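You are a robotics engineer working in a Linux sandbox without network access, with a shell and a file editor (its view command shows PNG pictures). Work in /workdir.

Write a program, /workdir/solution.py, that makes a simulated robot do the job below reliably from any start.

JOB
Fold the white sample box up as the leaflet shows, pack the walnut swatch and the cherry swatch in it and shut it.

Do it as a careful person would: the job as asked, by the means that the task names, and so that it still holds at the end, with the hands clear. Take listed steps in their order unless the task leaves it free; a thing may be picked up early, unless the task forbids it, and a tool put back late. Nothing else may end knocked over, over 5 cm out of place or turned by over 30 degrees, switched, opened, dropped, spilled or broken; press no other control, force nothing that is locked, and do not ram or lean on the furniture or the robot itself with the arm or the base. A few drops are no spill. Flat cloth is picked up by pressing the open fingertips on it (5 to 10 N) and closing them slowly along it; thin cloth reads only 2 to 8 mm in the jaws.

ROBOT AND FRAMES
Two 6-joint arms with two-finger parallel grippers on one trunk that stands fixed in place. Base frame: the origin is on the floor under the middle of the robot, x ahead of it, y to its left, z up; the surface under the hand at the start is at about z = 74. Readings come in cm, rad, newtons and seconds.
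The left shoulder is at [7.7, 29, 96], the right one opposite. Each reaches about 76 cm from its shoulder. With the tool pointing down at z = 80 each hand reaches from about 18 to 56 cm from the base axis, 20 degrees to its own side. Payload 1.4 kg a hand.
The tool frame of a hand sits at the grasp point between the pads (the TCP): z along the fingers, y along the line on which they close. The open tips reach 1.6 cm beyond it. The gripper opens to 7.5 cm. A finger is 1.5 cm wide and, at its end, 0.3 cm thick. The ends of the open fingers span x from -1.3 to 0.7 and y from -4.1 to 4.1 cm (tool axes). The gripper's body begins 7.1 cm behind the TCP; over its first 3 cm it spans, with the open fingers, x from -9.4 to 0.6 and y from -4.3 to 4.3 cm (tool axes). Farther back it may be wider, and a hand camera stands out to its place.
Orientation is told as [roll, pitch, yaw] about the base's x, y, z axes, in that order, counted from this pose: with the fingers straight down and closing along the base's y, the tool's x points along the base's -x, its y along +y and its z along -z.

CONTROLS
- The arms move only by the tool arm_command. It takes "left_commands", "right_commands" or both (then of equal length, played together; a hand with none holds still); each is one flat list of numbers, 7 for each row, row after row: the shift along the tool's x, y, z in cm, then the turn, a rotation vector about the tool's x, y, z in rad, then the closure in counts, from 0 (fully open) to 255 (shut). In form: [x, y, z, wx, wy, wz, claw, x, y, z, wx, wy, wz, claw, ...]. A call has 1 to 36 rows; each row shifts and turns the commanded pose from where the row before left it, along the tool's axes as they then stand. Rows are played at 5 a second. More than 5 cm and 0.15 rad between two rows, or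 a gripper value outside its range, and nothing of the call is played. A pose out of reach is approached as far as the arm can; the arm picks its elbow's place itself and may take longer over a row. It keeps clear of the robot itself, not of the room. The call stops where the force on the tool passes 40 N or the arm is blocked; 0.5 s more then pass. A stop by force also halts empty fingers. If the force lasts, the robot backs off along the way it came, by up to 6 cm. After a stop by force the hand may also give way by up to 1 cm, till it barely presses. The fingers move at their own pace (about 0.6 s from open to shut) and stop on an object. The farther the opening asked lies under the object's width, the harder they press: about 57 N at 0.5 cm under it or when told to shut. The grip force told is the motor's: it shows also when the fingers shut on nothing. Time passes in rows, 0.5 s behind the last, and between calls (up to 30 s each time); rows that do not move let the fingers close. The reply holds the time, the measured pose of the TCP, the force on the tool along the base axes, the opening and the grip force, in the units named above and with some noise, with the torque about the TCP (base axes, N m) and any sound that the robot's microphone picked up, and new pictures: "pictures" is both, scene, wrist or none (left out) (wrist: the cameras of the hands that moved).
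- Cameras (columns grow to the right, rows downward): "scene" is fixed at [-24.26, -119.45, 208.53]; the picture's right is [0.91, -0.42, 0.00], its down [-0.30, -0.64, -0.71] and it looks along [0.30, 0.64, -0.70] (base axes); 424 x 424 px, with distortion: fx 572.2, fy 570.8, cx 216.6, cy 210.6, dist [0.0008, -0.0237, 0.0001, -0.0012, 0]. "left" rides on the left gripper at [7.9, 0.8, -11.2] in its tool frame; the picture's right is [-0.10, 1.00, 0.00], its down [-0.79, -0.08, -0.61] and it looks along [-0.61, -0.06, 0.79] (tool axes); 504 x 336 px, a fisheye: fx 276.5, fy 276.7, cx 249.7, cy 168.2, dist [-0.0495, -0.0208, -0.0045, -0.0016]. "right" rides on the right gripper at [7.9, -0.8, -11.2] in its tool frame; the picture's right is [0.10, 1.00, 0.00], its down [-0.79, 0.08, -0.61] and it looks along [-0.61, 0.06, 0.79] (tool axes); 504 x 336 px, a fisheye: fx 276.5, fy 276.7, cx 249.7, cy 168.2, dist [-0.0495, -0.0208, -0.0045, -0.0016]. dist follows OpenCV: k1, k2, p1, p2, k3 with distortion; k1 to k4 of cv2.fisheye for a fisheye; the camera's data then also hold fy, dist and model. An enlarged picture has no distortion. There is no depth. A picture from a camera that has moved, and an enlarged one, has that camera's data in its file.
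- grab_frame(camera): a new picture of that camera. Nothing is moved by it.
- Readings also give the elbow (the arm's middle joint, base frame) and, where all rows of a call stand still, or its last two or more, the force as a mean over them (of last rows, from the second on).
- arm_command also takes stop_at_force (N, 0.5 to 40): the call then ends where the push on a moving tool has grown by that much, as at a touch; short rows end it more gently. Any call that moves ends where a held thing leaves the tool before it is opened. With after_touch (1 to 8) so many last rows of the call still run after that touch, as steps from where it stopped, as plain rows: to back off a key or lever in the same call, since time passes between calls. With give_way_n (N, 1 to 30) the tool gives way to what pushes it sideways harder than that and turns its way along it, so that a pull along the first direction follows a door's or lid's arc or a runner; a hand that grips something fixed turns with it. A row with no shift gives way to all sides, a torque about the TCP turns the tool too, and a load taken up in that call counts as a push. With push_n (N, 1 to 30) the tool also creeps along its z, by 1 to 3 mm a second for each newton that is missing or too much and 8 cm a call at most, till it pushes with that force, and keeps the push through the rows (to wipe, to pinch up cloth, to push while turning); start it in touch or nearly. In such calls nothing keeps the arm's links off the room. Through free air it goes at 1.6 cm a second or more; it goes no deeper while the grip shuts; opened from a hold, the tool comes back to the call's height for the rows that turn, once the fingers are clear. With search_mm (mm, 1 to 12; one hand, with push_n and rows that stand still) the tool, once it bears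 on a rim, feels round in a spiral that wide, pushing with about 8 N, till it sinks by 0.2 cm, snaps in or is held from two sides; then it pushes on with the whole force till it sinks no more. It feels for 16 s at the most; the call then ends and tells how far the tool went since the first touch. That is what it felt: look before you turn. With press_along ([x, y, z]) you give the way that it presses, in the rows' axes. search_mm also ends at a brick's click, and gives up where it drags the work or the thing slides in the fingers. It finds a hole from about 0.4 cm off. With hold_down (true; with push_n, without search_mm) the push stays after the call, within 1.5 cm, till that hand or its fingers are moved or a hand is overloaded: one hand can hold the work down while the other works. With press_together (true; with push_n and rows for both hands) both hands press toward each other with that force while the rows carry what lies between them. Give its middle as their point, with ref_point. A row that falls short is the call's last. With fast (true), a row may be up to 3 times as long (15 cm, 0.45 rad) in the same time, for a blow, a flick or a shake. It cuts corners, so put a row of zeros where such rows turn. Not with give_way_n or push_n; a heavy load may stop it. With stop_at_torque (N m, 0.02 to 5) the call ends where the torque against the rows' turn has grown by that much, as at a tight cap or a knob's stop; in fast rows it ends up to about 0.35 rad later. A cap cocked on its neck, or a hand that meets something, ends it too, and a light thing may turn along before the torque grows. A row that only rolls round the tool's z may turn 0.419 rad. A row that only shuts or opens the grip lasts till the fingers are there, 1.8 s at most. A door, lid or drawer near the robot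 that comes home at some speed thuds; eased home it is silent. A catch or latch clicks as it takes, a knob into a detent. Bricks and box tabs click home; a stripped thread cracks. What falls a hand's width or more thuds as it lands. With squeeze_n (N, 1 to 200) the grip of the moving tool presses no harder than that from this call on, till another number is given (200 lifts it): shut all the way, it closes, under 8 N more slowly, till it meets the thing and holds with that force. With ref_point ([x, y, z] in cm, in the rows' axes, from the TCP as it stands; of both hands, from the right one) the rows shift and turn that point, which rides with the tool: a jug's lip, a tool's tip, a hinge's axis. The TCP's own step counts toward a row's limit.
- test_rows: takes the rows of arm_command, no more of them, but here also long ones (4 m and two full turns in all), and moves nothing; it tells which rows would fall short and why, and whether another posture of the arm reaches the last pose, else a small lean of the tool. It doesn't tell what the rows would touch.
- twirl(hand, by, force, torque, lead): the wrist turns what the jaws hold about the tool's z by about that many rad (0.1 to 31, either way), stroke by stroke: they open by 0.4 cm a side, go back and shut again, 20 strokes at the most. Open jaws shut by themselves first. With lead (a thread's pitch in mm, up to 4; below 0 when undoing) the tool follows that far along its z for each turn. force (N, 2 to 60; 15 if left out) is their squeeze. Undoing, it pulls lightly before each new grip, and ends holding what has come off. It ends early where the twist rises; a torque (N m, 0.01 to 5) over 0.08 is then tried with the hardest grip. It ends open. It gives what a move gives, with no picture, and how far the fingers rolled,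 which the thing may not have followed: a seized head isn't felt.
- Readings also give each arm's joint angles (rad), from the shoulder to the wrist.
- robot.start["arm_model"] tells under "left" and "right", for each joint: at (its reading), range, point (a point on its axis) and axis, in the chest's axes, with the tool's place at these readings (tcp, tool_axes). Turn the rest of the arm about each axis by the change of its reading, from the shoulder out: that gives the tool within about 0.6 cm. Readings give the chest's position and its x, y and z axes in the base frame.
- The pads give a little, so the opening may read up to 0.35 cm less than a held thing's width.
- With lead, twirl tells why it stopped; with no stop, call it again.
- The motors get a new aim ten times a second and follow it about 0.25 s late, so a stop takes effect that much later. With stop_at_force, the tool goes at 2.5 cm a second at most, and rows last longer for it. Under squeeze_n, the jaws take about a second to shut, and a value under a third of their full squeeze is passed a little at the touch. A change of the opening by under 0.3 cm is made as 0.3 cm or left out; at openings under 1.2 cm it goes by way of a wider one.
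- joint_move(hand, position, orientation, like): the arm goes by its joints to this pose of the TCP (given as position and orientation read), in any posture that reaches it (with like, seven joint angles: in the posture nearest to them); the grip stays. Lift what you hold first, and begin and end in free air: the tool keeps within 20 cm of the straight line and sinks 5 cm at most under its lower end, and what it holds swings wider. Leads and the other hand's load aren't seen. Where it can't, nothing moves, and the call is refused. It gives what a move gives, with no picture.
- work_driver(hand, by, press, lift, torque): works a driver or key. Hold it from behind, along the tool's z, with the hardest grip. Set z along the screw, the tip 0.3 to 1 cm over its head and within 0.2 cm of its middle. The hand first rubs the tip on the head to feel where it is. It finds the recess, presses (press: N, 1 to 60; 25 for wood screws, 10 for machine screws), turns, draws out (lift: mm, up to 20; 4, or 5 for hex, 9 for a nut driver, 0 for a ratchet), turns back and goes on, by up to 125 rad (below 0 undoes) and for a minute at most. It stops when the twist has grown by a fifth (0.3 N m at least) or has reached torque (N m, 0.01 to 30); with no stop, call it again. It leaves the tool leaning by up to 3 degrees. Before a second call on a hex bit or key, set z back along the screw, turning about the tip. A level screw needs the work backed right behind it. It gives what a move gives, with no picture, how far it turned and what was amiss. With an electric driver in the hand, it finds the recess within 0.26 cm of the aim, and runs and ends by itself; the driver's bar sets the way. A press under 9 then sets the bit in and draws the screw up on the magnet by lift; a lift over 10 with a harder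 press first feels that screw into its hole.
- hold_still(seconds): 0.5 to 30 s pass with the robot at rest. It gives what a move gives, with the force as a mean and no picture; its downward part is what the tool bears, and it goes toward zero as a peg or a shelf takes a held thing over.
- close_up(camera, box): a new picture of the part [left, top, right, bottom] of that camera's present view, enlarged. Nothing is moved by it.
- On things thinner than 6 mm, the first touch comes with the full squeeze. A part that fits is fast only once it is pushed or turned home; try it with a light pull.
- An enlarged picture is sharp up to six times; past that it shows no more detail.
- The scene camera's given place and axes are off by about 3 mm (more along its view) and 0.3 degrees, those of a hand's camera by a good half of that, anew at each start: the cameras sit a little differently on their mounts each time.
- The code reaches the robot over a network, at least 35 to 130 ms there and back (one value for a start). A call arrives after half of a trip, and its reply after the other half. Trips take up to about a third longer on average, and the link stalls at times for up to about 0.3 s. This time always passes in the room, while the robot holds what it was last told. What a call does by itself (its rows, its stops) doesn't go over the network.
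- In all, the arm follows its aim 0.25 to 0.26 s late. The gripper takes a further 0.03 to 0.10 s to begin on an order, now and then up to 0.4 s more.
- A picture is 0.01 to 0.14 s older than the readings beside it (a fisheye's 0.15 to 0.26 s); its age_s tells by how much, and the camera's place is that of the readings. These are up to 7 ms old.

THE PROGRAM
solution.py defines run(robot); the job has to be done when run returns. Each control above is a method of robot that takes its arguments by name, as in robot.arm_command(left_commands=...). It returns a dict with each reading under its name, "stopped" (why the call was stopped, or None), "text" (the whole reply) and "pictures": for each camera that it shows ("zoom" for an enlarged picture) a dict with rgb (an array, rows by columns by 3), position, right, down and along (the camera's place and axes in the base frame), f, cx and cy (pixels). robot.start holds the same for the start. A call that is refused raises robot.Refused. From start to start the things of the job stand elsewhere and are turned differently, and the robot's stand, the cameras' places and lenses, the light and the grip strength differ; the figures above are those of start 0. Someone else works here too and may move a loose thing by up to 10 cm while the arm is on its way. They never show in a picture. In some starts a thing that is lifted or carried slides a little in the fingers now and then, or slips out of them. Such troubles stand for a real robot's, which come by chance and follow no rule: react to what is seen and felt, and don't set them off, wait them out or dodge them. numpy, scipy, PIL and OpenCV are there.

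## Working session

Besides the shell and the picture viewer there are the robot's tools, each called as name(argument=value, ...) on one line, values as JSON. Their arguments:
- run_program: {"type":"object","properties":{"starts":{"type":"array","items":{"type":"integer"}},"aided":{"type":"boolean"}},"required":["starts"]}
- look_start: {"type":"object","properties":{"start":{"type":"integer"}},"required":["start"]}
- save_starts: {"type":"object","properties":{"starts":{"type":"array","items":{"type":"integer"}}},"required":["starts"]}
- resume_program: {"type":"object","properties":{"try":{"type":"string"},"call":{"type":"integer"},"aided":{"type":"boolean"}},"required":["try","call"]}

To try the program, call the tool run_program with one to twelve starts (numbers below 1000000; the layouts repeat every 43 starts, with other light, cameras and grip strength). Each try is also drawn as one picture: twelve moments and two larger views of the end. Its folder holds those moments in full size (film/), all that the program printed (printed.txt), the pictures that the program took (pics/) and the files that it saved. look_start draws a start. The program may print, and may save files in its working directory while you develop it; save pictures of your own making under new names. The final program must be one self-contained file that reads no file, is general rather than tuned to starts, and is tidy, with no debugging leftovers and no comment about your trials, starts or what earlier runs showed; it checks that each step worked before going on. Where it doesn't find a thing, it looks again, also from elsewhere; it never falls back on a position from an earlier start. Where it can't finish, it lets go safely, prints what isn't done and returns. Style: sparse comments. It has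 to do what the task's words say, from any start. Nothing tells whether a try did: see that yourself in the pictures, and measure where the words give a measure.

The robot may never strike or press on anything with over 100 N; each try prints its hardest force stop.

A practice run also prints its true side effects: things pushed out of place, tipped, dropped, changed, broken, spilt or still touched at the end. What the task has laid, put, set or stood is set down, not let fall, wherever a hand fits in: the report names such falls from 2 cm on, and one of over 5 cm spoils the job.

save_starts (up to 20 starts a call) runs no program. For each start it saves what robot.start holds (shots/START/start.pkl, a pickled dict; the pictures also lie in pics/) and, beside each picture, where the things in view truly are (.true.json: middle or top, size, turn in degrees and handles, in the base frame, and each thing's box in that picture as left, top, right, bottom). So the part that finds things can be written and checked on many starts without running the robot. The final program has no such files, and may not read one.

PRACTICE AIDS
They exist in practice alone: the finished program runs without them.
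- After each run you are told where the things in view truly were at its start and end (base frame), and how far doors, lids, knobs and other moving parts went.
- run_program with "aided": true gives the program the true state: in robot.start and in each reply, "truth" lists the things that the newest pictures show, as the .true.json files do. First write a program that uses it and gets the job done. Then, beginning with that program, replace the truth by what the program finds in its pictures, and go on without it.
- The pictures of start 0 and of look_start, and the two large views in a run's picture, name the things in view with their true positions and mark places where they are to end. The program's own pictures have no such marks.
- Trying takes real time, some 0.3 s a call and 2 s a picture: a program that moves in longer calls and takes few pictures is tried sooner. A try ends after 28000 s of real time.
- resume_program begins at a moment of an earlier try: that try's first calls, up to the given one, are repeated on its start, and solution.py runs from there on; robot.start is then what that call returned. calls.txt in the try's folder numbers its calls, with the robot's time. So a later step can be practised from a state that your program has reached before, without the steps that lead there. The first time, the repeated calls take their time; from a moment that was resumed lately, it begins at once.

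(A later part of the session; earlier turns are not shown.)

```bash
cd /workdir && cat src/00_head.py src/10_blank.py src/20_arm.py
```

```text
"""Folds the sample box from its flat blank, packs the two swatches and shuts the lid.

Lengths are in cm, forces in N. The box frame has its origin under the middle of the base, u towards
the far side wall, v towards the lid and z up.
"""
from collections import namedtuple
from itertools import product

import cv2
import numpy as np
from scipy.spatial.transform import Rotation

rad, deg, norm = np.radians, np.degrees, np.linalg.norm
U, V, Z = np.eye(3)
HANDS = ('left', 'right')


class Trouble(Exception):
    pass


def skew(a):
    return np.array([[0, -a[2], a[1]], [a[2], 0, -a[0]], [-a[1], a[0], 0]])


def rv(w):
    angle = norm(w)
    K = skew(np.asarray(w) / max(angle, 1e-12))
    return np.eye(3) + np.sin(angle) * K + (1 - np.cos(angle)) * K @ K


def rvec(R):
    return Rotation.from_matrix(R).as_rotvec()


def turn(axis, degrees):
    return rv(rad(degrees) * np.asarray(axis, float))


def cross(a, b):
    return a[..., [1, 2, 0]] * b[..., [2, 0, 1]] - a[..., [2, 0, 1]] * b[..., [1, 2, 0]]


def dot(a, b):
    return np.sum(a * b, -1)


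def unit(a):
    return a / (norm(a, axis=-1, keepdims=True) + 1e-12)


def heading(degrees):
    return np.array([np.cos(rad(degrees)), np.sin(rad(degrees)), 0])


def bearing(a):
    return deg(np.arctan2(a[1], a[0]))


def down(yaw=0, lean=0, towards=0):
    """Tool pointing down with its body towards yaw, then leant so that the fingers point towards a heading."""
    return turn(heading(towards - 90), lean) @ turn(Z, yaw) @ np.diag([-1.0, 1.0, -1.0])


# The blank

CARD = 0.3


def mirrored(half):
    return half + [(-u, v) for u, v in half[::-1]]


def blank_panels():
    """name: parent, a point of the crease, the way the panel lies from it, its convex outlines."""
    tabs = [[(s * 3.9, -18.18), (s * 7.0, -18.18), (s * 7.2, -17.88), (s * 3.7, -17.88)] for s in (1, -1)]
    panels = {
        'base': (None, (0, 0), (1, 0), [mirrored([(9.65, -8.16), (9.65, 8.17)])]),
        'front': ('base', (0, -8.16), (0, -1), [mirrored([(9.8, -12.86), (9.8, -8.16)])]),
        'top': ('front', (0, -12.86), (0, -1), [mirrored([(9.45, -13.54), (9.45, -12.86)])]),
        'inner': ('top', (0, -13.54), (0, -1), [mirrored([(9.25, -17.88), (9.45, -13.54)])] + tabs),
        'back': ('base', (0, 8.17), (0, 1), [mirrored([(9.65, 8.17), (9.65, 12.87)])]),
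        'lid': ('back', (0, 12.87), (0, 1), [mirrored([(9.2, 12.87), (9.2, 28.13)])]),
        'tuck': ('lid', (0, 28.13), (0, 1), [mirrored([(8.7, 28.13), (7.5, 32.0)])])}
    for s, at in ((1, 'far '), (-1, 'near ')):
        for name, parent, crease, way, shape in (
                ('side', 'base', (9.65, 0), (s, 0), [(9.65, -7.82), (14.37, -7.82), (14.37, 7.82), (9.65, 7.82)]),
                ('front ear', at + 'side', (0, -7.82), (0, -1),
                 [(10.03, -7.82), (10.03, -13.64), (13.22, -13.64), (14.22, -11.6), (14.22, -7.82)]),
                ('back ear', at + 'side', (0, 7.82), (0, 1),
                 [(10.03, 7.82), (14.22, 7.82), (14.22, 11.3), (13.22, 13.3), (10.03, 13.3)]),
                ('wing', 'lid', (9.2, 0), (s, 0),
                 [(9.2, 13.45), (9.95, 13.65), (10.75, 14.15), (11.5, 15.0), (12.3, 16.15), (13.1, 17.8), (13.1, 26.0),
                  (9.2, 27.45)])):
            panels[at + name] = (parent, (s * crease[0], crease[1]), way, [[(s * u, v) for u, v in shape]])
    return panels


def borders(shape):
    """Start, direction, length and outward normal of each side of a convex outline."""
    start = np.array(shape, float)
    step = np.roll(start, -1, 0) - start
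    out = unit(step)[:, ::-1] * [1, -1]
    return start, unit(step), norm(step, axis=1), out * np.sign(out[0] @ (start[0] - start.mean(0)))


BLANK = blank_panels()
NAMES = list(BLANK)
PIECES = [(i, *borders(shape)) for i, name in enumerate(NAMES) for shape in BLANK[name][3]]
CREASE = np.array([[*BLANK[name][1], CARD / 2] for name in NAMES])
WAY = np.array([[*BLANK[name][2], 0.0] for name in NAMES])
HINGE = cross(WAY, Z)
PARENT = [None] + [NAMES.index(BLANK[name][0]) for name in NAMES[1:]]


def carried():
    """[i, j] tells whether panel j swings with the crease of panel i."""
    below = np.eye(len(NAMES), dtype=bool)
    for i in range(len(NAMES) - 1, 0, -1):
        below[PARENT[i]] |= below[i]
    return below


def outline(step=0.4):
    """Samples along all borders: panel, point, outward normal, and whether the border is a crease."""
    rows = []
    for i, *sides in PIECES:
        for start, way, length, out in zip(*sides):
            n = max(1, int(length / step))
            for p in start + ((np.arange(n) + 0.5) / n * length)[:, None] * way:
                joined = any(np.all(np.sum((p + 0.05 * out - a) * o, 1) < 0.02) for _, a, _, _, o in PIECES)
                rows.append([i, *p, CARD / 2, *out, 0, joined])
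    rows = np.array(rows)
    return rows[:, 0].astype(int), rows[:, 1:4], rows[:, 4:7], rows[:, 7] > 0


CARRIED = carried()
EDGE_PANEL, EDGE_POINT, EDGE_OUT, EDGE_JOINED = outline()


class Shape:
    """The blank with its base at (B, c) and its creases at the given angles."""

    def __init__(self, B, c, angles):
        self.R, self.t = np.empty((len(NAMES), 3, 3)), np.empty((len(NAMES), 3))
        self.R[0], self.t[0], self.angles = B, c, angles
        for i in range(1, len(NAMES)):
            j = PARENT[i]
            self.R[i] = self.R[j] @ rv(angles[i] * HINGE[i])
            self.t[i] = self.t[j] + (self.R[j] - self.R[i]) @ CREASE[i]

    def angle(self, name):
        return deg(self.angles[NAMES.index(name)])

    def folded(self, folds):
        angles = [rad(folds[name]) if name in folds else a for name, a in zip(NAMES, self.angles)]
        return Shape(self.R[0], self.t[0], angles)

    def at(self, name, u, v, z=CARD / 2):
        i = NAMES.index(name)
        return self.R[i] @ [u, v, z] + self.t[i]

    def axes(self, name):
        return self.R[NAMES.index(name)]

    def edge(self, idx, face):
        """Points on one face of the card, and the outward and face normals there."""
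        R = self.R[EDGE_PANEL[idx]]
        local = EDGE_POINT[idx] + np.multiply.outer(face, Z) * CARD / 2
        return (np.einsum('nij,nj->ni', R, local) + self.t[EDGE_PANEL[idx]],
                np.einsum('nij,nj->ni', R, EDGE_OUT[idx]), R[:, :, 2])

    def hit(self, eye, points):
        """Share of the way from the eye to each point at which the ray first meets the card."""
        first = np.full(len(points), np.inf)
        for i, start, _, _, out in PIECES:
            e, d = (eye - self.t[i]) @ self.R[i], (points - eye) @ self.R[i]
            for z in (0, CARD):
                s = (z - e[2]) / np.where(np.abs(d[:, 2]) < 1e-9, 1e-9, d[:, 2])
                inside = ((e[:2] + s[:, None] * d[:, :2]) @ out.T < np.sum(start * out, 1)).all(1)
                first = np.where(inside & (s > 0), np.minimum(first, s), first)
        return first

    def seen(self, eye):
        """Border samples in sight that have something darker beyond them, and the face turned to the eye."""
        idx = np.arange(len(EDGE_POINT))
        middle, out, up = self.edge(idx, 0 * idx)
        ray = unit(eye - middle)
        facing = np.sum(ray * up, 1)
        P = self.edge(idx, np.sign(facing))[0]
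        near = 1 - 0.1 / norm(eye - P, axis=1)
        beyond = self.hit(eye, P + 0.25 * out)
        rim = (np.sum(ray * out, 1) > 0.25) & ~EDGE_JOINED & (beyond > near)
        keep = (self.hit(eye, P - 0.1 * out) > near) & (np.abs(facing) > 0.12) & (np.isinf(beyond) | rim)
        return idx[keep], np.sign(facing[keep])

    def gap(self, balls, skip=()):
        """Least distance from any of the balls to the card."""
        best = np.inf
        for i, start, _, _, out in PIECES:
            if NAMES[i] not in skip:
                p = (balls[..., :3] - self.t[i]) @ self.R[i]
                beside = np.maximum((p[..., :2] @ out.T - dot(start, out)).max(-1), 0)
                best = np.minimum(best, (np.hypot(beside, p[..., 2] - CARD / 2) - CARD / 2 - balls[..., 3]).min(-1))
        return best


# The arms

SERVO = np.array([80, 80, 80, 10, 10, 10]) * 100.0  # N cm per rad
FLEX = rad([0.12, 0.05, 0.05, 0.3, 0.35, 0.5]) / 100  # rad per N cm
OPEN = 7.5
TIP = np.array([0.15, 0, 1.6])
WRIST = np.array([-4.4, 0, -16.62])


def hand_balls():
    """Balls (x, y, z, r) that cover the shut hand in its tool frame, and the finger that each moves with."""
    balls = []
    for s in (-1, 1):
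        for t in np.linspace(0, 1, 6):
            balls.append((0.4 + 0.3 * t, s * (0.1 + 1.5 * t), 1.3 - 6.4 * t, 0.35 + 0.7 * t, s))
            balls.append((-0.2 - 6.7 * t, s * (0.1 + 1.8 * t), 1.3 - 5.9 * t, 0.35 + 0.8 * t, s))
    balls += [(x, y, -6.9, 1.1, 0) for x in (-9.2, -4.4, 0.4) for y in (-5.7, -1.9, 1.9, 5.7)]
    balls += [(-4.4, 0, z, 3.0, 0) for z in (-11, -14, -16.5)]
    balls += [(3.5, 0, -12.2, 1.2, 0), (6.3, 0, -12.2, 1.2, 0), (9.3, 0, -11.9, 2.3, 0)]
    return np.array(balls)


HAND = hand_balls()
FINGERS = HAND[:, 4] != 0
ZERO = np.zeros(3)


class Step(namedtuple('Step', 'at R point width force torque', defaults=(TIP, OPEN, ZERO, ZERO))):
    """A point of the tool at a place, with the load that the hand exerts there; may hold arrays of them."""

    @property
    def tcp(self):
        return self.at - dot(self.R, self.point[..., None, :])

    def raised(self, height):
        return Step(self.at + height * Z, self.R, self.point, self.width)

    def moved(self, R, t):
        return Step(self.at @ R.T + t, R @ self.R, self.point, self.width, self.force @ R.T, self.torque @ R.T)


def lowest(R):
    """The corner of the fingertip that meets the table first."""
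    return TIP - 0.55 * np.clip(R[2, 0] * 10, -1, 1) * U


def with_radii(middles, radii):
    return np.concatenate([middles, np.broadcast_to(np.reshape(radii, (-1, 1)), middles.shape[:-1] + (1,))], -1)


def hand_at(p, R, width):
    local = HAND[:, :3] + np.multiply.outer(np.divide(width, 2), np.outer(HAND[:, 4], V))
    return with_radii(local @ np.swapaxes(R, -1, -2) + p[..., None, :], HAND[:, 3])


def read_pose(reply, hand):
    R = Rotation.from_euler('xyz', reply[hand + '_orientation']).as_matrix() @ down()
    return np.array(reply[hand + '_position'], float), R


class Arm:
    """Kinematics and state of one arm. Joint angles are true ones: the reading plus self.offset."""

    def __init__(self, start, hand):
        model = start['arm_model'][hand]
        chest, origin = np.array(start['chest axes'], float).T, np.array(start['chest position'], float)
        self.hand = hand
        self.side = 1 if hand == 'left' else -1
        self.joints = [i for i, a in enumerate(model['axis']) if norm(a) > 0.5]
        self.home, self.range = np.array(model['at'])[self.joints], np.array(model['range'])[self.joints]
        self.point = np.array(model['point'])[self.joints] @ chest.T + origin
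        self.axis = unit(np.array(model['axis'])[self.joints] @ chest.T)
        self.K = np.array([skew(a) for a in self.axis])
        self.tcp = chest @ model['tcp'] + origin
        self.tool = Rotation.from_matrix(chest @ np.array(model['tool_axes']).T).as_matrix()
        p, R, points, _ = self.fk(np.array([0, 0, 0, 0, np.pi / 2, 0]))
        self.links = np.diff(np.vstack([points[:4], p + R @ WRIST]) @ [1j, 0, 1])
        self.range[2, 0] = 0.3 - np.angle(self.links[2] / self.links[1])
        self.offset, self.claw, self.holding = np.zeros(6), 0, None
        self.read(start)
        self.aim, self.aim_pose = self.reading, read_pose(start, hand)

    def read(self, reply):
        self.reading = np.array(reply[self.hand + '_joint angles'])[self.joints]
        self.width = reply[self.hand + '_gripper_width']
        self.force = np.array(reply[self.hand + '_wrist_force'])

    @property
    def q(self):
        return self.reading + self.offset - (self.aim - self.reading) * SERVO * FLEX

    def fk(self, q):
        """TCP, tool axes, and a point and the direction of each joint's axis."""
        d = (q - self.home)[..., None, None]
        steps = np.eye(3) + np.sin(d) * self.K + (1 - np.cos(d)) * (self.K @ self.K)
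        R, t = np.eye(3), np.zeros(3)
        points, axes = np.empty(q.shape + (3,)), np.empty(q.shape + (3,))
        for i in range(6):
            points[..., i, :], axes[..., i, :] = R @ self.point[i] + t, R @ self.axis[i]
            R = R @ steps[..., i, :, :]
            t = points[..., i, :] - R @ self.point[i]
        return R @ self.tcp + t, R @ self.tool, points, axes

    def where(self, point=TIP):
        p, R = self.fk(self.q)[:2]
        return p + R @ point

    def ik(self, p, R):
        """Joint angles for a pose, elbow up; a pose out of reach gives a straight elbow."""
        shoulder, upper, lower, last = self.links
        wrist = p + R @ WRIST - self.point[0]
        radial = unit(wrist * [1, 1, 0])
        lateral = cross(Z, radial)
        axis = unit(cross(R[..., 2], lateral))
        pitch = (np.arctan2(dot(axis, radial), axis[..., 2]) + np.pi / 2) % (2 * np.pi)
        span = wrist[..., 2] + 1j * dot(wrist, radial) - shoulder - last * np.exp(1j * pitch)
        cosine = (abs(span) ** 2 - abs(upper) ** 2 - abs(lower) ** 2) / (2 * abs(upper * lower))
        elbow = np.arccos(np.clip(cosine, -1, 1)) - np.angle(lower / upper)
        lift = np.angle(span / (upper + lower * np.exp(1j * elbow)))
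        return np.stack([-self.side * np.arctan2(wrist[..., 1], wrist[..., 0]), lift, elbow, pitch - lift - elbow,
                         np.arccos(np.clip(-self.side * dot(R[..., 2], lateral), -1, 1)),
                         self.side * np.arctan2(-dot(R[..., 1], axis), -dot(R[..., 0], axis))], -1)

    def margin(self, q):
        """Distance in rad to the nearest joint limit."""
        return np.minimum(q - self.offset - self.range[:, 0], self.range[:, 1] - q + self.offset).min(-1)

    def solve(self, step):
        """Joint angles for a step, and those to aim at, so that the soft joints exert its load there."""
        q = self.ik(step.tcp, step.R)
        _, _, points, axes = self.fk(q)
        moment = cross(step.at[..., None, :] - points, step.force[..., None, :]) + step.torque[..., None, :]
        return q, q + dot(axes, moment) * (1 / SERVO + FLEX)

    def balls(self, q, width=None):
        p, R, points, axes = self.fk(q)
        elbow, wrist, fifth = (points[..., i, :] for i in (2, 3, 4))
        knee = elbow - 5.8 * cross(axes[..., 2, :], unit(wrist - elbow))
        motor = fifth + 3.1 * self.side * axes[..., 4, :]
        links = np.stack([*np.linspace(wrist, motor, 3), *np.linspace(knee, wrist, 7), elbow], -2)
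        return np.concatenate([hand_at(p, R, self.width if width is None else width),
                               with_radii(links, [3.8] * 3 + [4.3] * 7 + [4.5])], -2)


def ball_gap(A, B):
    """Least gap between the balls A (..., n, 4) and the balls B (m, 4)."""
    squares = dot(A[..., :3], A[..., :3])[..., None] + dot(B[:, :3], B[:, :3]) - 2 * A[..., :3] @ B[:, :3].T
    return ((np.sqrt(np.abs(squares)) - B[:, 3]).min(-1) - A[..., 3]).min(-1)


def block_gap(balls, middle, half, R=np.eye(3)):
    outside = np.abs((balls[..., :3] - middle) @ R) - half
    return (norm(np.maximum(outside, 0), axis=-1) + np.minimum(outside.max(-1), 0) - balls[..., 3]).min(-1)
```

```bash
cd /workdir && cat src/30_see.py src/40_cell.py src/50_plan.py
```

```text
# Pictures

class View:
    """An undistorted picture with its camera."""

    def __init__(self, picture):
        self.rgb, self.f = picture['rgb'], picture['f']
        self.centre = np.array([picture['cx'], picture['cy']])
        self.eye = np.array(picture['position'], float)
        self.M = np.array([picture['right'], picture['down'], picture['along']], float).T
        soft = cv2.GaussianBlur(self.rgb, (0, 0), 1.5).astype(np.float32)
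        top, low = soft.max(2), soft.min(2)
        dark = ((top < 0.45 * np.percentile(top, 90)) & (top - low < 0.25 * top + 6)).astype(np.uint8)
        square = np.ones((7, 7), np.uint8)
        self.hidden = cv2.dilate(cv2.morphologyEx(dark, cv2.MORPH_OPEN, square), square) > 0
        tone = cv2.GaussianBlur(np.log(self.rgb[..., 2].astype(np.float32) + 25), (0, 0), 0.8)
        self.tone = np.where(self.hidden, np.nan, tone).astype(np.float32)

    def project(self, points):
        local = (points - self.eye) @ self.M
        return self.f * local[..., :2] / np.maximum(local[..., 2:], 1e-3) + self.centre, local[..., 2]

    def slope(self, points, normals):
        """How far each point's image moves along its normal, per cm that the point moves."""
        local = (points - self.eye) @ self.M
        depth = np.maximum(local[:, 2:], 1e-3)
        return np.column_stack([normals, -np.sum(normals * local[:, :2] / depth, 1)]) @ self.M.T * self.f / depth

    def across(self, shape, idx, face):
        """Border samples that lie in the picture: index, face, point, pixel and outward normal in the picture."""
        P, out, up = shape.edge(idx, face)
        uv, depth = self.project(P)
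        normal = unit(self.project(P + 0.05 * cross(up, out))[0] - uv)[:, ::-1] * [1, -1]
        normal *= np.sign(np.sum(normal * (self.project(P + 0.05 * out)[0] - uv), 1))[:, None]
        ok = (depth > 4) & (uv > 3).all(1) & (uv < np.array(self.rgb.shape[1::-1]) - 3).all(1)
        return idx[ok], face[ok], P[ok], uv[ok], normal[ok]

    def edges(self, uv, normal, reach):
        """Offset and strength of the likeliest fall from light to dark along each normal."""
        steps = np.arange(-np.ceil(reach.max()) - 1.5, np.ceil(reach.max()) + 1.6, 0.5)
        line = sample(self.tone, uv[:, None] + steps[None, :, None] * normal[:, None])
        fall = np.nan_to_num(line[:, :-4] - line[:, 4:])
        before, here, after, steps = fall[:, :-2], fall[:, 1:-1], fall[:, 2:], steps[3:-3]
        peak = (here >= before) & (here > after) & (before > 0) & (after > 0) & (np.abs(steps) <= reach[:, None])
        score = np.where(peak, np.minimum(here, 0.25) * np.exp(-0.5 * (steps / reach[:, None]) ** 2), 0)
        best = np.arange(len(uv)), score.argmax(1)
        bend = np.minimum(before[best] - 2 * here[best] + after[best], -1e-6)
        return steps[best[1]] + 0.25 * (before[best] - after[best]) / bend, score[best] / 0.25


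def sample(image, uv):
    return cv2.remap(image, np.asarray(uv, np.float32), None, cv2.INTER_LINEAR, borderValue=np.nan)


class Tracker:
    """Kalman filter over the box's place, its creases, and each arm's joint offsets and camera mount."""
    SHIFT, TURN, FOLD = slice(0, 3), slice(3, 6), slice(6, 6 + len(NAMES))

    def __init__(self, arms, table):
        self.arms, self.first = arms, {h: self.FOLD.stop + 18 * i for i, h in enumerate(HANDS)}
        self.x = np.zeros(self.FOLD.stop + 36)
        self.x[2] = table
        arm = np.r_[rad([1, 1, 1, 1.5, 1.5, 2]), np.zeros(6), [0.15] * 3, rad([0.2] * 3)]
        self.C = np.diag(np.r_[2, 2, 0.2, 0, 0, 0.1, np.zeros(len(NAMES)), arm, arm] ** 2)

    def doubt(self, index, sigma, value=None):
        """Forget what is known of these states."""
        self.C[index, :], self.C[:, index] = 0, 0
        where = np.arange(len(self.x))[index]
        self.C[where, where] = np.square(sigma)
        if value is not None:
            self.x[index] = value

    def may_have_moved(self, shift, degrees):
        self.C[[0, 1, 5], [0, 1, 5]] += np.square([shift, shift, rad(degrees)])

    def expect(self, name, degrees, sigma=0.0):
        self.doubt(self.FOLD.start + NAMES.index(name), rad(sigma), rad(degrees))

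    def angle(self, name):
        return deg(self.x[self.FOLD][NAMES.index(name)])

    def spread(self, name):
        return deg(np.sqrt(np.diag(self.C)[self.FOLD][NAMES.index(name)]))

    def shape(self, x=None):
        x = self.x.copy() if x is None else x
        return Shape(rv(x[3:6] * [1, 1, 0]) @ rv(x[5] * Z), x[:3], x[self.FOLD])

    def place(self, view, arm, x):
        """Put the view's camera where the state says it is; returns the twists that would move it."""
        own = x[self.first[arm.hand]:][:18]
        p, R, points, axes = arm.fk(arm.q - arm.offset + own[:6] + own[6:12])
        view.eye, view.M = p + R @ (view.mount[0] + own[12:15]), R @ rv(own[15:]) @ view.mount[1]
        joints = np.column_stack([axes, cross(points, axes)])
        return np.vstack([joints, joints, np.column_stack([np.zeros((3, 3)), R.T]),
                          np.column_stack([R.T, cross(view.eye, R.T)])])

    def jacobian(self, view, arm, x, shape, idx, P, normal):
        twists = np.zeros((len(x), 6))
        twists[self.first[arm.hand]:][:18] = -self.place(view, arm, x)
        twists[self.SHIFT, 3:] = np.eye(3)
        twists[self.TURN] = np.column_stack([np.eye(3), cross(x[:3], np.eye(3))])
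        hinges = np.einsum('nij,nj->ni', shape.R, HINGE)
        twists[self.FOLD] = np.column_stack([hinges, cross(np.einsum('nij,nj->ni', shape.R, CREASE) + shape.t, hinges)])
        slope = view.slope(P, normal)
        J = np.column_stack([cross(P, slope), slope]) @ twists.T
        J[:, self.FOLD] *= CARRIED[:, EDGE_PANEL[idx]].T
        return J, norm(slope, axis=1)

    def fit(self, view, arm):
        """Match the blank's borders to a hand's picture; returns the share of them that was found."""
        self.doubt(slice(self.first[arm.hand] + 6, self.first[arm.hand] + 12), rad(0.25), 0)
        x, C = self.x.copy(), self.C
        for share in (1, 0.7, 0.45, 0.25, 0.12, 0.05, 0, 0):
            shape = self.shape(x)
            self.place(view, arm, x)
            idx, face, P, uv, normal = view.across(shape, *shape.seen(view.eye))
            if len(idx) < 10:
                return 0.0
            J, scale = self.jacobian(view, arm, x, shape, idx, P, normal)
            noise = np.hypot(0.4, 0.05 * scale)
            wide = np.sqrt(np.sum(J @ (share ** 2 * self.C + C * (share < 0.3)) * J, 1))
            reach = np.minimum(2.5 * wide + 4 * noise, 45)
            offset, strength = view.edges(uv, normal, reach)
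            rest, sigma = offset, np.maximum(reach / 4, noise)
            for _ in range(4):
                weight = (strength > 0.25) / (8 * sigma ** 2 + 8 * rest ** 2)
                A = J.T @ (weight[:, None] * J)
                C = self.C @ np.linalg.inv(np.eye(len(x)) + A @ self.C)
                step = self.x - x + C @ (J.T @ (weight * offset) + A @ (x - self.x))
                rest = offset - J @ step
            x = x + step
        self.x, self.C = x, (C + C.T) / 2
        self.place(view, arm, x)
        for hand, a in self.arms.items():
            own = x[self.first[hand]:]
            a.offset = own[:6] + own[6:12]
        shown = np.isfinite(sample(view.tone, uv[None])[0])
        view.matched = idx[shown], ((strength > 0.25) & (np.abs(rest) < 2.5 * noise))[shown]
        return view.matched[1].mean() if shown.any() else 0.0


# Moving and looking

PLATFORM = np.array([3.65, 0, 82.15]), np.array([13.65, 45, 4.35])
WIDE = [20, 0, 484, 335]


class Cell:
    """The robot with what it knows of the table."""

    def __init__(self, robot):
        self.robot, self.reply = robot, robot.start
        self.arms = {hand: Arm(robot.start, hand) for hand in HANDS}
        self.box = Tracker(self.arms, 74.0)
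        self.things = {}
        self.heard = ''
        self.random = np.random.default_rng(0)

    @property
    def table(self):
        return self.box.x[2]

    def other(self, arm):
        return self.arms['right' if arm.hand == 'left' else 'left']

    def take(self, reply):
        self.reply = reply
        self.heard += reply['text']
        for arm in self.arms.values():
            arm.read(reply)

    def rows(self, arm, path, pace):
        """Rows, with the aim after each, for a path of (joint angles, opening or None)."""
        rows, aim, (p, R), claw = [], arm.aim, arm.aim_pose, arm.claw
        for goal, width in path:
            goal, start, first = goal - arm.offset, aim, claw
            last = claw if width is None else 255 * np.clip(1 - width / OPEN, 0, 1)
            ends = [arm.fk(start + f * (goal - start))[:2] for f in np.linspace(0, 1, 5)]
            length = max(max(norm(b[0] - a[0]) / pace, norm(rvec(a[1].T @ b[1])) / min(0.13, pace / 20))
                         for a, b in zip(ends, ends[1:]))
            n = max(1, int(np.ceil(4 * length)))
            for f in np.arange(1, n + 1) / n:
                aim, claw = start + f * (goal - start), first + f * (last - first)
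                to, To = arm.fk(aim)[:2]
                rows.append(([*R.T @ (to - p), *rvec(R.T @ To), round(claw)], aim, (to, To)))
                p, R = to, To
        return rows

    def play(self, paths, pace=4.0, wait=0, **options):
        """Move the arms along their paths together; False if the robot stopped on the way."""
        rows = {arm: self.rows(arm, path, pace) for arm, path in paths.items()}
        n = max(map(len, rows.values())) + wait
        for r in rows.values():
            r += [([0] * 6 + r[-1][0][6:], *r[-1][1:])] * (n - len(r))
        for i in range(0, n, 36):
            commands = {a.hand + '_commands': [float(x) for row in r[i:i + 36] for x in row[0]] for a, r in rows.items()}
            self.take(self.robot.arm_command(**commands, **options))
            short = 'out of reach' in self.reply['text']
            for arm, r in rows.items():
                row, arm.aim, arm.aim_pose = r[i:i + 36][-1]
                arm.claw = row[6]
                if self.reply['stopped'] or short:
                    arm.aim, arm.aim_pose = arm.reading, read_pose(self.reply, arm.hand)
            if self.reply['stopped'] or short:
                return False
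        return True

    def resume(self, arm):
        """After a stop the commanded pose is not known exactly; a joint move sets it anew."""
        p, R = arm.aim_pose
        angles = Rotation.from_matrix(R @ down()).as_euler('xyz')
        self.take(self.robot.joint_move(hand=arm.hand, position=p.tolist(), orientation=angles.tolist(),
                                        like=list(self.reply[arm.hand + '_joint angles'])))

    def grip(self, arm, width, wait=2, **options):
        return self.play({arm: [(arm.aim + arm.offset, width)]}, wait=wait, **options)

    def room(self, arm, q, width=None, other=None):
        """Clearance of an arm from the robot itself and from the things that stay where they are."""
        balls = arm.balls(q, width)
        gaps = [block_gap(balls, *block) for block in (PLATFORM, *self.things.values())]
        return np.min(gaps + ([] if other is None else [ball_gap(balls, other)]), 0) - 0.5

    def other_balls(self, arm):
        other = self.other(arm)
        return np.vstack([other.balls(other.q), other.balls(other.aim + other.offset)])

    def route(self, arm, goal, width):
        """A path in joint space that keeps clear of everything, or None."""
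        shape, other, start = self.box.shape(), self.other_balls(arm), arm.aim + arm.offset

        def gap(q):
            balls = np.vstack([arm.balls(q, w) for w in {round(arm.width), round(width)}])
            return min(self.room(arm, q, max(width, arm.width), other) + 1, shape.gap(balls),
                       (balls[:, 2] - balls[:, 3]).min() - self.table)

        ends = [(q, gap(q) - 0.2, min(arm.margin(q) - 0.001, 0.05)) for q in (start, goal)]

        def slack(q):
            if arm.margin(q) < min(m for _, _, m in ends):
                return -1
            return gap(q) - min(2.0, *(g + 4 * norm(q - end) for end, g, _ in ends))

        def free(a, b):
            length, gone = norm((b - a) * [55, 55, 45, 28, 24, 12]) + 1e-6, 0
            while gone < length:
                s = slack(a + (b - a) * gone / length)
                if s < 0:
                    return False
                gone += max(0.7, s + 0.7)
            return slack(b) >= 0

        def raised(q, height):
            p, R = arm.fk(q)[:2]
            return arm.ik(p + height * Z, R)

        if free(start, goal):
            return [goal]
        trees = [[(start, None)], [(goal, None)]]
        seeds = [(k, raised(q, h)) for h in (4, 8, 14) for k, q in enumerate((start, goal))]
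        for i in range(500):
            k, q = seeds[i] if i < len(seeds) else (i % 2, None)
            if q is None:
                q = start + self.random.random() * (goal - start) + self.random.normal(0, 0.15 + i / 600, 6)
            near = min(trees[k], key=lambda n: norm(n[0] - q))
            if not free(near[0], q):
                continue
            trees[k].append((q, near))
            across = min(trees[1 - k], key=lambda n: norm(n[0] - q))
            if free(q, across[0]):
                halves = [[], []]
                for half, node in ((halves[k], trees[k][-1]), (halves[1 - k], across)):
                    while node:
                        half.append(node[0])
                        node = node[1]
                path, short = halves[0][::-1] + halves[1], []
                while len(path) > 1:
                    j = next(j for j in range(len(path) - 1, 0, -1) if j == 1 or free(path[0], path[j]))
                    path = path[j:]
                    short.append(path[0])
                return short
        return None

    def travel(self, arm, goal, width=None, wait=1):
        path = self.route(arm, goal, arm.width if width is None else width)
        if path is None:
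            raise Trouble(f'no free way for the {arm.hand} arm')
        if not self.play({arm: [(q, width) for q in path]}, wait=wait):
            raise Trouble(f'the {arm.hand} arm was stopped on its way')

    def settle(self, arm, q, within=0.2):
        """Work off what joint friction leaves of a move in free air."""
        goal = arm.fk(q)
        for _ in range(4):
            if norm(arm.where() - goal[0] - goal[1] @ TIP) < within:
                return
            self.play({arm: [(arm.aim + arm.offset + q - arm.q, None)]}, wait=1)

    def snap(self, arm, box=WIDE):
        view = View(self.robot.close_up(camera=arm.hand, box=box)['pictures']['zoom'])
        p, R = read_pose(self.reply, arm.hand)
        view.mount = R.T @ (view.eye - p), R.T @ view.M
        self.box.place(view, arm, self.box.x)
        return view

    def look(self, arm, box=WIDE):
        return self.box.fit(self.snap(arm, box), arm)


# Planning

AMPLE = 1.5
OUTLINE = [0, 12, 24, 27, 32, 35, 36, 38, 41, 42, 44, 49]


def stacked(strokes):
    return Step(*(np.array([[step[i] for step in stroke] for stroke in strokes], float) for i in range(6)))


def card_room(steps, shapes, touched):
    """Clearance of the hand from the table and from the raised panels; its fingers may meet the touched ones."""
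    balls = hand_at(steps.tcp, steps.R, steps.width)
    table = shapes[0].t[0, 2]
    room = (balls[..., 2] - balls[..., 3] - table)[..., HAND[:, 2] < -2].min((1, 2)) * 2
    for k, shape in enumerate(shapes):
        flat = [name for i, name in enumerate(NAMES) if shape.R[i, 2, 2] > 0.99 and abs(shape.t[i, 2] - table) < 2]
        here = balls[:, k % balls.shape[1]]
        room = np.minimum(room, np.minimum(shape.gap(here[:, ~FINGERS], flat),
                                           shape.gap(here[:, FINGERS], flat + list(touched)) + 0.5))
    return room


def apart(worker, holders, firm):
    """Gap between a working arm and each holding one; a rough pass leaves the likeliest for a fine one."""
    rough = ball_gap(holders[0][:, OUTLINE], worker[0, 1::3][:, OUTLINE].reshape(-1, 4))
    near, gaps = np.argsort(-np.minimum(rough - 1.5, firm) - 0.01 * rough)[:20], np.full(len(rough), -1.0)
    gaps[near] = np.min([ball_gap(b[near], a[1::2].reshape(-1, 4)) for a, b in zip(worker, holders)], 0) - 0.8
    return gaps


class Task:
    """The ways of doing one stroke. stroke(shape, *option) gives its steps and the creases' angles at each."""

    def __init__(self, shape, stroke, options, touched=(), holds=(), held=(), liking=lambda *option: 0):
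        self.stroke, self.options = stroke, list(options)
        strokes = [stroke(shape, *option) for option in self.options]
        shapes = [shape.folded(folds) for _, folds in strokes[0]]
        self.steps = stacked([[step for step, _ in s] for s in strokes])
        self.room = card_room(self.steps, shapes, touched)
        self.liking = np.array([liking(*option) for option in self.options])
        self.holds = None
        if holds:
            steps = stacked([[hold] for hold in holds])
            room = card_room(steps, shapes, held)
            self.holds, self.hold_room = Step(*(a[room > 0.3] for a in steps)), room[room > 0.3]


Plan = namedtuple('Plan', 'merit arm option hold')


class Planner(Cell):

    def rate(self, arm, steps, room):
        """Merit of each stroke for this arm, and its balls as they stand and as they are commanded."""
        q, aim = arm.solve(steps)
        merit = np.minimum(room, 10 * np.minimum(arm.margin(q), arm.margin(aim)).min(1) - 0.3)
        good = np.flatnonzero(merit > 0)
        q, aim, width = q[good], aim[good], steps.width[good]
        (p, R), (to, To) = arm.fk(q)[:2], arm.fk(aim)[:2]
        twist = np.arccos(np.minimum((np.sum(R * To, (2, 3)) - 1) / 2, 1))
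        strain = np.maximum(norm(to - p, axis=2) / 11.5, twist / 0.35)
        balls = np.stack([arm.balls(q, width), arm.balls(aim, width)])
        room = [8 * (1 - strain), block_gap(balls, *PLATFORM).min(0) - 0.5]
        room += [block_gap(balls[0], *block) - 0.5 for block in self.things.values()]
        return good, np.minimum(np.min(room, (0, 2), initial=AMPLE), merit[good]), balls

    def plan(self, task, R=np.eye(3), t=ZERO, hands=HANDS):
        """The best way to do a task, were the box first moved by (R, t)."""
        best, score = Plan(-1, None, None, None), -np.inf
        for arm in (self.arms[hand] for hand in hands):
            good, merit, balls = self.rate(arm, task.steps.moved(R, t), task.room)
            if task.holds and merit.max(initial=0) > 0:
                ways, firm, bodies = self.rate(self.other(arm), task.holds.moved(R, t), task.hold_room)
            for i in np.argsort(-merit - task.liking[good])[:16]:
                value, hold = merit[i], None
                if value <= 0 or value + task.liking[good[i]] <= score:
                    continue
                if task.holds:
                    if not len(ways):
                        break
                    both = np.minimum(firm, apart(balls[:, i], bodies[:, :, 0], firm))
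                    j = np.argmax(both - 0.5 * task.holds.R[ways, 0, 2, 2])
                    value, hold = min(value, both[j]), Step(*(a[ways[j], 0] for a in task.holds))
                if value > 0 and value + task.liking[good[i]] > score:
                    best, score = Plan(value, arm, task.options[good[i]], hold), value + task.liking[good[i]]
        return best
```

```bash
cd /workdir && cat src/60_strokes.py src/70_hands.py
```

```text
# Strokes: each gives a list of (step, creases' angles there)

MOMENT = 17.0  # N cm that it takes to bend a long crease
WALL = 4.72
LENGTH = {'side': WALL, 'inner': 4.34, 'tuck': 3.87, 'wing': 3.9}


class Across:
    """A hand set across a crease of the base, its inner finger towards the base."""
    INNER, OUTER = -1, 1

    def __init__(self, shape, name, along, body, pitch):
        i = NAMES.index(name)
        R, t = shape.R[PARENT[i]], shape.t[PARENT[i]]
        self.origin = R @ (CREASE[i] + along * np.abs(HINGE[i])) + t
        self.out, self.axis, self.up = R @ WAY[i], R @ HINGE[i], R[:, 2]
        yaw = bearing(self.axis * body)
        self.R = down(yaw, pitch, yaw)
        self.spread = np.sign(self.out @ self.R[:, 1]) * V / 2
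        self.tip = lowest(self.R)

    def ray(self, degrees):
        return np.cos(rad(degrees)) * self.out + np.sin(rad(degrees)) * self.up

    def on(self, r, degrees, off=CARD / 2):
        """A point on the outer face of the flap."""
        return self.origin + r * self.ray(degrees) + off * self.ray(degrees - 90)

    def step(self, finger, at, width, roll=0, force=ZERO, torque=ZERO):
        return Step(at, turn(self.axis, roll) @ self.R, self.tip + finger * width * self.spread, width, force, torque)


def nip(shape, name, along, body, pitch):
    """One finger pins the crease while the other grips the flat flap's edge, and the hand rolls."""
    hand, length = Across(shape, name, along, body, pitch), LENGTH[name.split()[-1]]
    at, width = hand.on(-0.6, 0, -CARD), length + 1.5
    steps = [hand.step(hand.INNER, at + height * Z, width, -2.5) for height in (2.5, 0.7, 0)]
    steps.append(hand.step(hand.INNER, at, width, -2.5, -26 * Z, -4 * width * hand.axis))
    for roll in np.linspace(6, 37, 5):
        steps.append(hand.step(hand.INNER, at, length + 0.4, roll, -22 * Z, MOMENT * hand.axis))
    steps += [hand.step(hand.INNER, at, width + 0.3, 30, -8 * Z), hand.step(hand.INNER, at + 0.5 * Z, OPEN, 15),
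              hand.step(hand.INNER, at + 4 * Z, OPEN, 0)]
    return [(step, {}) for step in steps]


def sweep(shape, name, along, body, pitch, lean):
    """The outer finger's pad carries a slightly raised flap up and over."""
    hand, first, width = Across(shape, name, along, body, pitch), shape.angle(name), 5.0
    depth = np.clip(WALL * np.sin(rad(first)) - 0.2, 0.6, 1.4)

    def carrying(degrees, load, away=0.0):
        if degrees < 90 - lean:
            at, r = hand.on(WALL, degrees) - depth * hand.ray(90 - lean), WALL
        else:
            at, r = hand.on(WALL - 1.3, degrees), WALL - 1.3
        grip = np.interp(degrees, [25, 65], [4, 0]) * (load > 0)
        force = load * MOMENT / r * hand.ray(degrees + 90) - grip * hand.ray(degrees)
        return hand.step(hand.OUTER, at + away * hand.out, width, -lean, force), {name: degrees}

    before, after = carrying(first, 0, 1.2), carrying(65, 0, 0.6)
    steps = [(before[0].raised(2.5), before[1]), before, carrying(first, 0, -0.2), carrying(first, 0.2)]
    steps += [carrying(first + f * (141 - first), min(1, 0.4 + 3 * f)) for f in np.linspace(0, 1, 10)[1:]]
    for degrees, press in ((146, 9), (152, 13), (158, 17), (164, 21), (168, 25)):
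        at, force = hand.on(WALL - 1.0, degrees), press * hand.ray(np.interp(degrees, [140, 165], [250, 268]))
        steps.append((hand.step(hand.OUTER, at, width, -lean, force), {name: degrees}))
    return steps + [carrying(140, 0.3), carrying(105, 0.3), after, (after[0].raised(4), after[1])]


def pressing(shape, spots, press):
    """Ways for a hand to press on the card with both fingertips."""
    for (name, u, v), yaw, pitch in product(spots, range(0, 360, 30), (-40, -28, -14, 0, 14, 28)):
        yaw = yaw + bearing(shape.R[0, :, 0])
        R = down(yaw, pitch, yaw)
        yield Step(shape.at(name, u, v, CARD), R, lowest(R), OPEN, -press * Z)


def leaning(shape, spots, press, away):
    """Ways for a hand to press on the card with shut fingers while it leans out of the other one's way."""
    for (name, u, v), yaw, lean, aside in product(spots, range(0, 360, 45), (20, 35), (-35, 0, 35)):
        R = down(yaw + bearing(shape.R[0, :, 0]), lean, bearing(-away) + aside)
        yield Step(shape.at(name, u, v, CARD), R, lowest(R), 0.0, -press * Z)


def pinching(shape, name, places, press):
    """Ways for a hand to hold a wall upright by its faces."""
    for along, body, pitch in product(places, (1, -1), (-40, -30, -20, -10, 0, 12, 24)):
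        hand = Across(shape, name, along, body, pitch)
        yield hand.step(0, hand.on(1.7, 86, 0), 4.5, -4, -press * Z)


def fold_ear(shape, name, body, lean):
    """One fingertip sweeps an ear round to its side wall. The hand turns so that no slanted flank of the finger
    meets the ear's top edge, which would push the wall over instead. Last it sets the wall upright again."""
    i = NAMES.index(name)
    side, first = NAMES[PARENT[i]], min(shape.angle(name), 0)
    way, inwards = shape.R[0] @ WAY[i], -shape.R[0] @ WAY[PARENT[i]]
    origin, sense = shape.at('base', CREASE[PARENT[i], 0], CREASE[i, 1], 1.4), cross(way, inwards)[2]
    slant = WALL * np.cos(rad(min(shape.angle(side), 88)))

    def finger(degrees, off, push=0.0, r=4.3):
        ray, ahead = (np.cos(a) * way + np.sin(a) * inwards for a in rad([degrees, degrees + 90]))
        turned = np.interp(degrees, [-45, 0, 90, 165], [-10, 25, 55, 90] if body > 0 else [0, 40, 45, 0])
        width = np.interp(degrees, [0, 90], [6.5, 3.5])
        R = down(bearing(body * way) + sense * turned, lean, bearing(-way))
        step = Step(origin + r * ray - off * ahead, R, TIP - sense * body * width / 2 * V, width, push * ahead)
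        return step, {name: degrees, side: 86}

    def wall(outside, height, push=0.0):
        R, at = down(bearing(body * way), lean, bearing(-way)), origin - 2 * way - outside * inwards + height * Z
        return Step(at, R, TIP - sense * body * 2.5 * V, 5.0, push * inwards), {name: 90, side: 86}

    before, after = finger(first, slant + 1.6), finger(125, 1.2)
    steps = [finger(degrees, 0.5, 1.7) for degrees in (first * 0.7 + 10, 30 + first / 3, 60, 95, 125, 152)]
    steps += [finger(175, 0.5, 2.0, 3.9), finger(150, 0.8), after, (after[0].raised(5), after[1])]
    steps += [wall(2.2, 5), wall(2.2, 2), wall(0.1, 2, 2.0), wall(1.5, 2), wall(1.5, 5.5)]
    return [(before[0].raised(5), before[1]), before, *steps]


def on_inner(shape, along, front, top, inner, inset):
    """A point on the outer face of the inner wall, the way into that face, and the creases' angles."""
    folds = {'front': front, 'top': top, 'inner': inner}
    folded = shape.folded(folds)
    return folded.at('inner', along, -17.88 + inset, 0), folded.axes('inner')[:, 2], folds


def raise_front(shape, along, body, pitch):
    """The outer pad carries the front flap up, stands it against the ears and bends its top over."""
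    hand, lean, width = Across(shape, 'front', along, body, pitch), 25, 4.5
    first = np.array([shape.angle(name) for name in ('front', 'top', 'inner')])
    depth = np.clip((on_inner(shape, along, *first, 0)[0][2] - shape.t[0, 2]) / np.cos(rad(lean)), 0.3, 1.3)

    def carrying(angles, push, grip=0.0, away=0.0):
        at, into, folds = on_inner(shape, along, *angles, 0 if sum(angles) < 90 - lean else 1.2)
        chord = unit(at - hand.origin)
        if sum(angles) < 90 - lean:
            at, into = at - depth * hand.ray(90 - lean), cross(hand.axis, chord)
        return hand.step(hand.OUTER, at + away * hand.out, width, -lean, push * into - grip * chord), folds

    before, after, bent = carrying(first, 0, away=1.2), carrying((48, 38, first[2]), 0, away=0.6), first[1:] + [7, 11]
    steps = [(before[0].raised(2.5), before[1]), before, carrying(first, 0, away=-0.2)]
    steps += [carrying((first[0] + f * (90 - first[0]), *bent), 2.4, grip)
              for f, grip in ((0.08, 2.5), (0.2, 2), (0.35, 1), (0.55, 0), (0.78, 0), (1, 0))]
    steps += [carrying((94, top, first[2] + 20), 5.5) for top in (25, 50, 72)]
    return steps + [carrying((80, 50, bent[1]), 1.5), carrying((62, 40, first[2]), 0.5), after, (after[0].raised(3), after[1])]


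def roll_front(shape, along, body, pitch):
    """The inner finger rolls the flap over the ears and down; the outer one follows and backs the front wall."""
    hand = Across(shape, 'front', along, body, pitch)
    first = [shape.angle(name) for name in ('front', 'top', 'inner')]

    def rolling(front, top, inner, push, off, width=6.0, lean=15, back=0.0):
        at, into, folds = on_inner(shape, along, front, top, inner, 1.2)
        return hand.step(hand.INNER, at - off * into, width, -lean, push * into - back * hand.out), folds

    before = rolling(*first, 0, 1.6)
    steps = [(before[0].raised(3), before[1]), before, rolling(70, first[1] + 5, first[2] + 3, 1.5, 0.3)]
    steps += [rolling(*s) for s in ((88, 48, 22, 3, 0.2), (94, 60, 29, 5, 0.1, 5.5), (93, 74, 33, 5.5, 0, 4.6, 15, 2),
                                    (93, 86, 37, 6, 0, 4.2, 12, 5), (93, 90, 50, 6, 0, 3.6, 8, 7))]
    folds = {'front': 90, 'top': 90, 'inner': 70}
    low = [hand.step(hand.OUTER, hand.on(r, 90), width, -lean, -press * Z - 2 * hand.out)
           for r, width, lean, press in ((1.4, 3.7, 3, 9), (0.2, 3.7, 0, 12), (0.3, 3.7, 0, 0))]
    shut = hand.step(0, hand.on(0.4, 90, -0.4), 1.0)
    return steps + [(step, folds) for step in (*low, shut, shut._replace(width=3.5), shut._replace(width=3.5).raised(6))]


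# Carrying strokes out

class Hands(Planner):

    def go(self, arm, steps, **options):
        if not self.play({arm: [(arm.solve(step)[1], step.width) for step in steps]}, **options):
            raise Trouble(f'the {arm.hand} arm was stopped')

    def reach(self, arm, step, wait=1):
        """Bring a hand to a step through free air; the other hand makes way if it has to."""
        q, other = arm.solve(step)[0], self.other(arm)
        if not other.holding and self.room(arm, q, step.width, self.other_balls(arm)) < 2:
            self.park(other)
        self.travel(arm, q, step.width, wait)

    def park(self, arm):
        self.travel(arm, arm.ik(np.array([29, 42 * arm.side, 91.0]), down(0)), wait=0)

    def hold(self, arm, step):
        """Press on the card; a step above the table pinches a wall first."""
        pinch = step.at[2] > self.table + 1
        near = step.raised(0 if pinch else 0.7)
        self.reach(arm, step.raised(4.5 if pinch else 2), wait=0)
        self.go(arm, [near], wait=1)
        self.settle(arm, arm.solve(near)[0], 0.4)
        arm.holding = step
        if pinch:
            self.grip(arm, 0, wait=0, squeeze_n=30)
            step = step._replace(at=arm.where(step.point), width=np.float64(0))
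        self.go(arm, [step.raised(0), step], pace=2)

    def let_go(self, *arms):
        paths = {}
        for arm in arms:
            if arm.holding:
                step, arm.holding = arm.holding, None
                step = step._replace(at=arm.where(step.point))
                rest, clear = (arm.solve(step.raised(h))[0] for h in (0, 4.5 if step.at[2] > self.table + 1 else 2.5))
                paths[arm] = [(rest, None), (rest, step.width), (rest, None), (clear, None)]
        if paths:
            self.play(paths, pace=3, squeeze_n=200)

    def follow(self, strokes, gain=0.7, pace=2.5, **options):
        """Take steps one by one, adding to their loads what the last ones turned out to lack."""
        extra = {arm: 0 for arm in strokes}
        for steps in zip(*strokes.values()):
            paths = {arm: [(arm.solve(step)[1] + extra[arm], step.width)] for arm, step in zip(strokes, steps)}
            if not self.play(paths, pace=pace, **options):
                raise Trouble('an arm was stopped')
            for arm, step in zip(strokes, steps):
                lag = step.at - arm.where(step.point)
                self.trace(arm, step, lag, extra[arm])
                if step.force[2] < -6 and lag[2] < 0.5:
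                    step = step._replace(at=step.at - lag[2] * Z)
                extra[arm] = extra[arm] + gain * (arm.solve(step)[0] - arm.q)
                strain = norm(arm.fk(arm.q + extra[arm])[0] - arm.fk(arm.q)[0])
                extra[arm] *= 4 / max(strain, 4)

    def prepare(self, task, hands=HANDS):
        """Set the holding hand, bring the working one to its first step and look; gives it and its steps."""
        plan = self.plan(task, hands=hands)
        if plan.merit <= 0:
            raise Trouble('out of reach')
        arm, other = plan.arm, self.other(plan.arm)
        first = task.stroke(self.box.shape(), *plan.option)[0][0]
        q = arm.solve(task.steps._make(a[task.options.index(plan.option)] for a in task.steps))[1]
        clear = self.room(arm, q, OPEN, self.other_balls(arm)).min() > 0.5
        self.let_go(arm, *([] if clear and plan.hold else [other]))
        if plan.hold and not other.holding:
            self.hold(other, plan.hold)
        elif not clear:
            self.park(other)
        self.reach(arm, first, wait=2)
        self.box.may_have_moved(0.3, 1)
        self.trace_plan(plan, self.look(arm))
        return arm, [step for step, _ in task.stroke(self.box.shape(), *plan.option)]

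    def slide(self, goal, angle):
        """Drag the blank towards a place, with both hands if it is to be turned by an angle as well."""
        shape = self.box.shape()
        centre, flat = shape.t[0], [name for i, name in enumerate(NAMES) if shape.R[i, 2, 2] > 0.998]
        spots = [(name, u, v) for name, v in (('base', -4), ('base', 0), ('base', 4), ('front', -10.5), ('inner', -15.5),
                                              ('lid', 16), ('lid', 23)) for u in (-5, 0, 5) if name in flat]

        def rated(arm, way, angle, width, press):
            shares = np.linspace(0, 1, 2 + int(max(norm(way) / 4, abs(angle) / 10)))
            strokes = []
            for (name, u, v), yaw, pitch in product(spots, range(-90, 91, 30), (0, 14, 28, 40)):
                arm_of = shape.at(name, u, v, CARD) - centre
                path = np.array([centre + f * way + turn(Z, f * angle) @ arm_of for f in shares])
                pull = unit(np.gradient(path, axis=0))
                R = down(yaw, pitch, yaw)
                strokes.append([Step(at, R, lowest(R), width, press * (0.4 * d * (f > 0) - Z))
                                for at, d, f in zip(path, pull, shares)])
            steps = stacked(strokes)
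            good, merit, balls = self.rate(arm, steps, card_room(Step(*(a[:, :1] for a in steps)), [shape], ()))
            merit = merit - 0.3 * (1 + steps.R[good, 0, 2, 2])
            order = [i for i in np.argsort(-merit) if merit[i] > 0.2]
            return [(merit[i], strokes[good[i]], balls[1, i]) for i in order]

        way, strokes = (goal - centre) * [1, 1, 0], None
        if abs(angle) > 4:
            left, right = ({tuple(c[1][0].at): c for c in rated(arm, way, angle, 0, 8)[::-1]}.values()
                           for arm in self.arms.values())
            pairs = [(min(a[0], b[0], 1) + min(span, 30) / 20, a, b) for a, b in product(left, right)
                     if (span := norm(a[1][0].at - b[1][0].at)) > 16]
            for _, a, b in sorted(pairs, key=lambda pair: -pair[0]):
                if min(map(ball_gap, a[2], b[2])) > 1.5:
                    strokes = dict(zip(self.arms.values(), (a[1], b[1])))
                    break
        for share in (1, 0.6, 0.3):
            if strokes is None:
                angle = 0
                ways = [(c[0] - 0.02 * norm(c[1][0].at - centre), arm, c[1])
                        for arm in self.arms.values() for c in rated(arm, share * way, 0, 5, 9)]
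                if ways:
                    strokes, way = dict([max(ways, key=lambda w: w[0])[1:]]), share * way
        if strokes is None:
            raise Trouble('the blank is out of reach')
        for arm, steps in strokes.items():
            other, q = self.other(arm), arm.solve(stacked([steps]))[1][0]
            if other not in strokes and self.room(arm, q, 5, self.other_balls(arm)).min() < 2:
                self.park(other)
            self.hold(arm, steps[0])
        self.follow({arm: steps[1:] for arm, steps in strokes.items()}, pace=1)
        before = np.array([steps[0].at for steps in strokes.values()])
        after = np.array([arm.where(steps[0].point) for arm, steps in strokes.items()])
        self.let_go(*strokes)
        angle = (bearing(after[-1] - after[0]) - bearing(before[-1] - before[0]) + 180) % 360 - 180
        self.box.x[:2] = (after.mean(0) + turn(Z, angle) @ (centre - before.mean(0)))[:2]
        self.box.x[5] += rad(angle)
        self.box.may_have_moved(1.0, 4)
```

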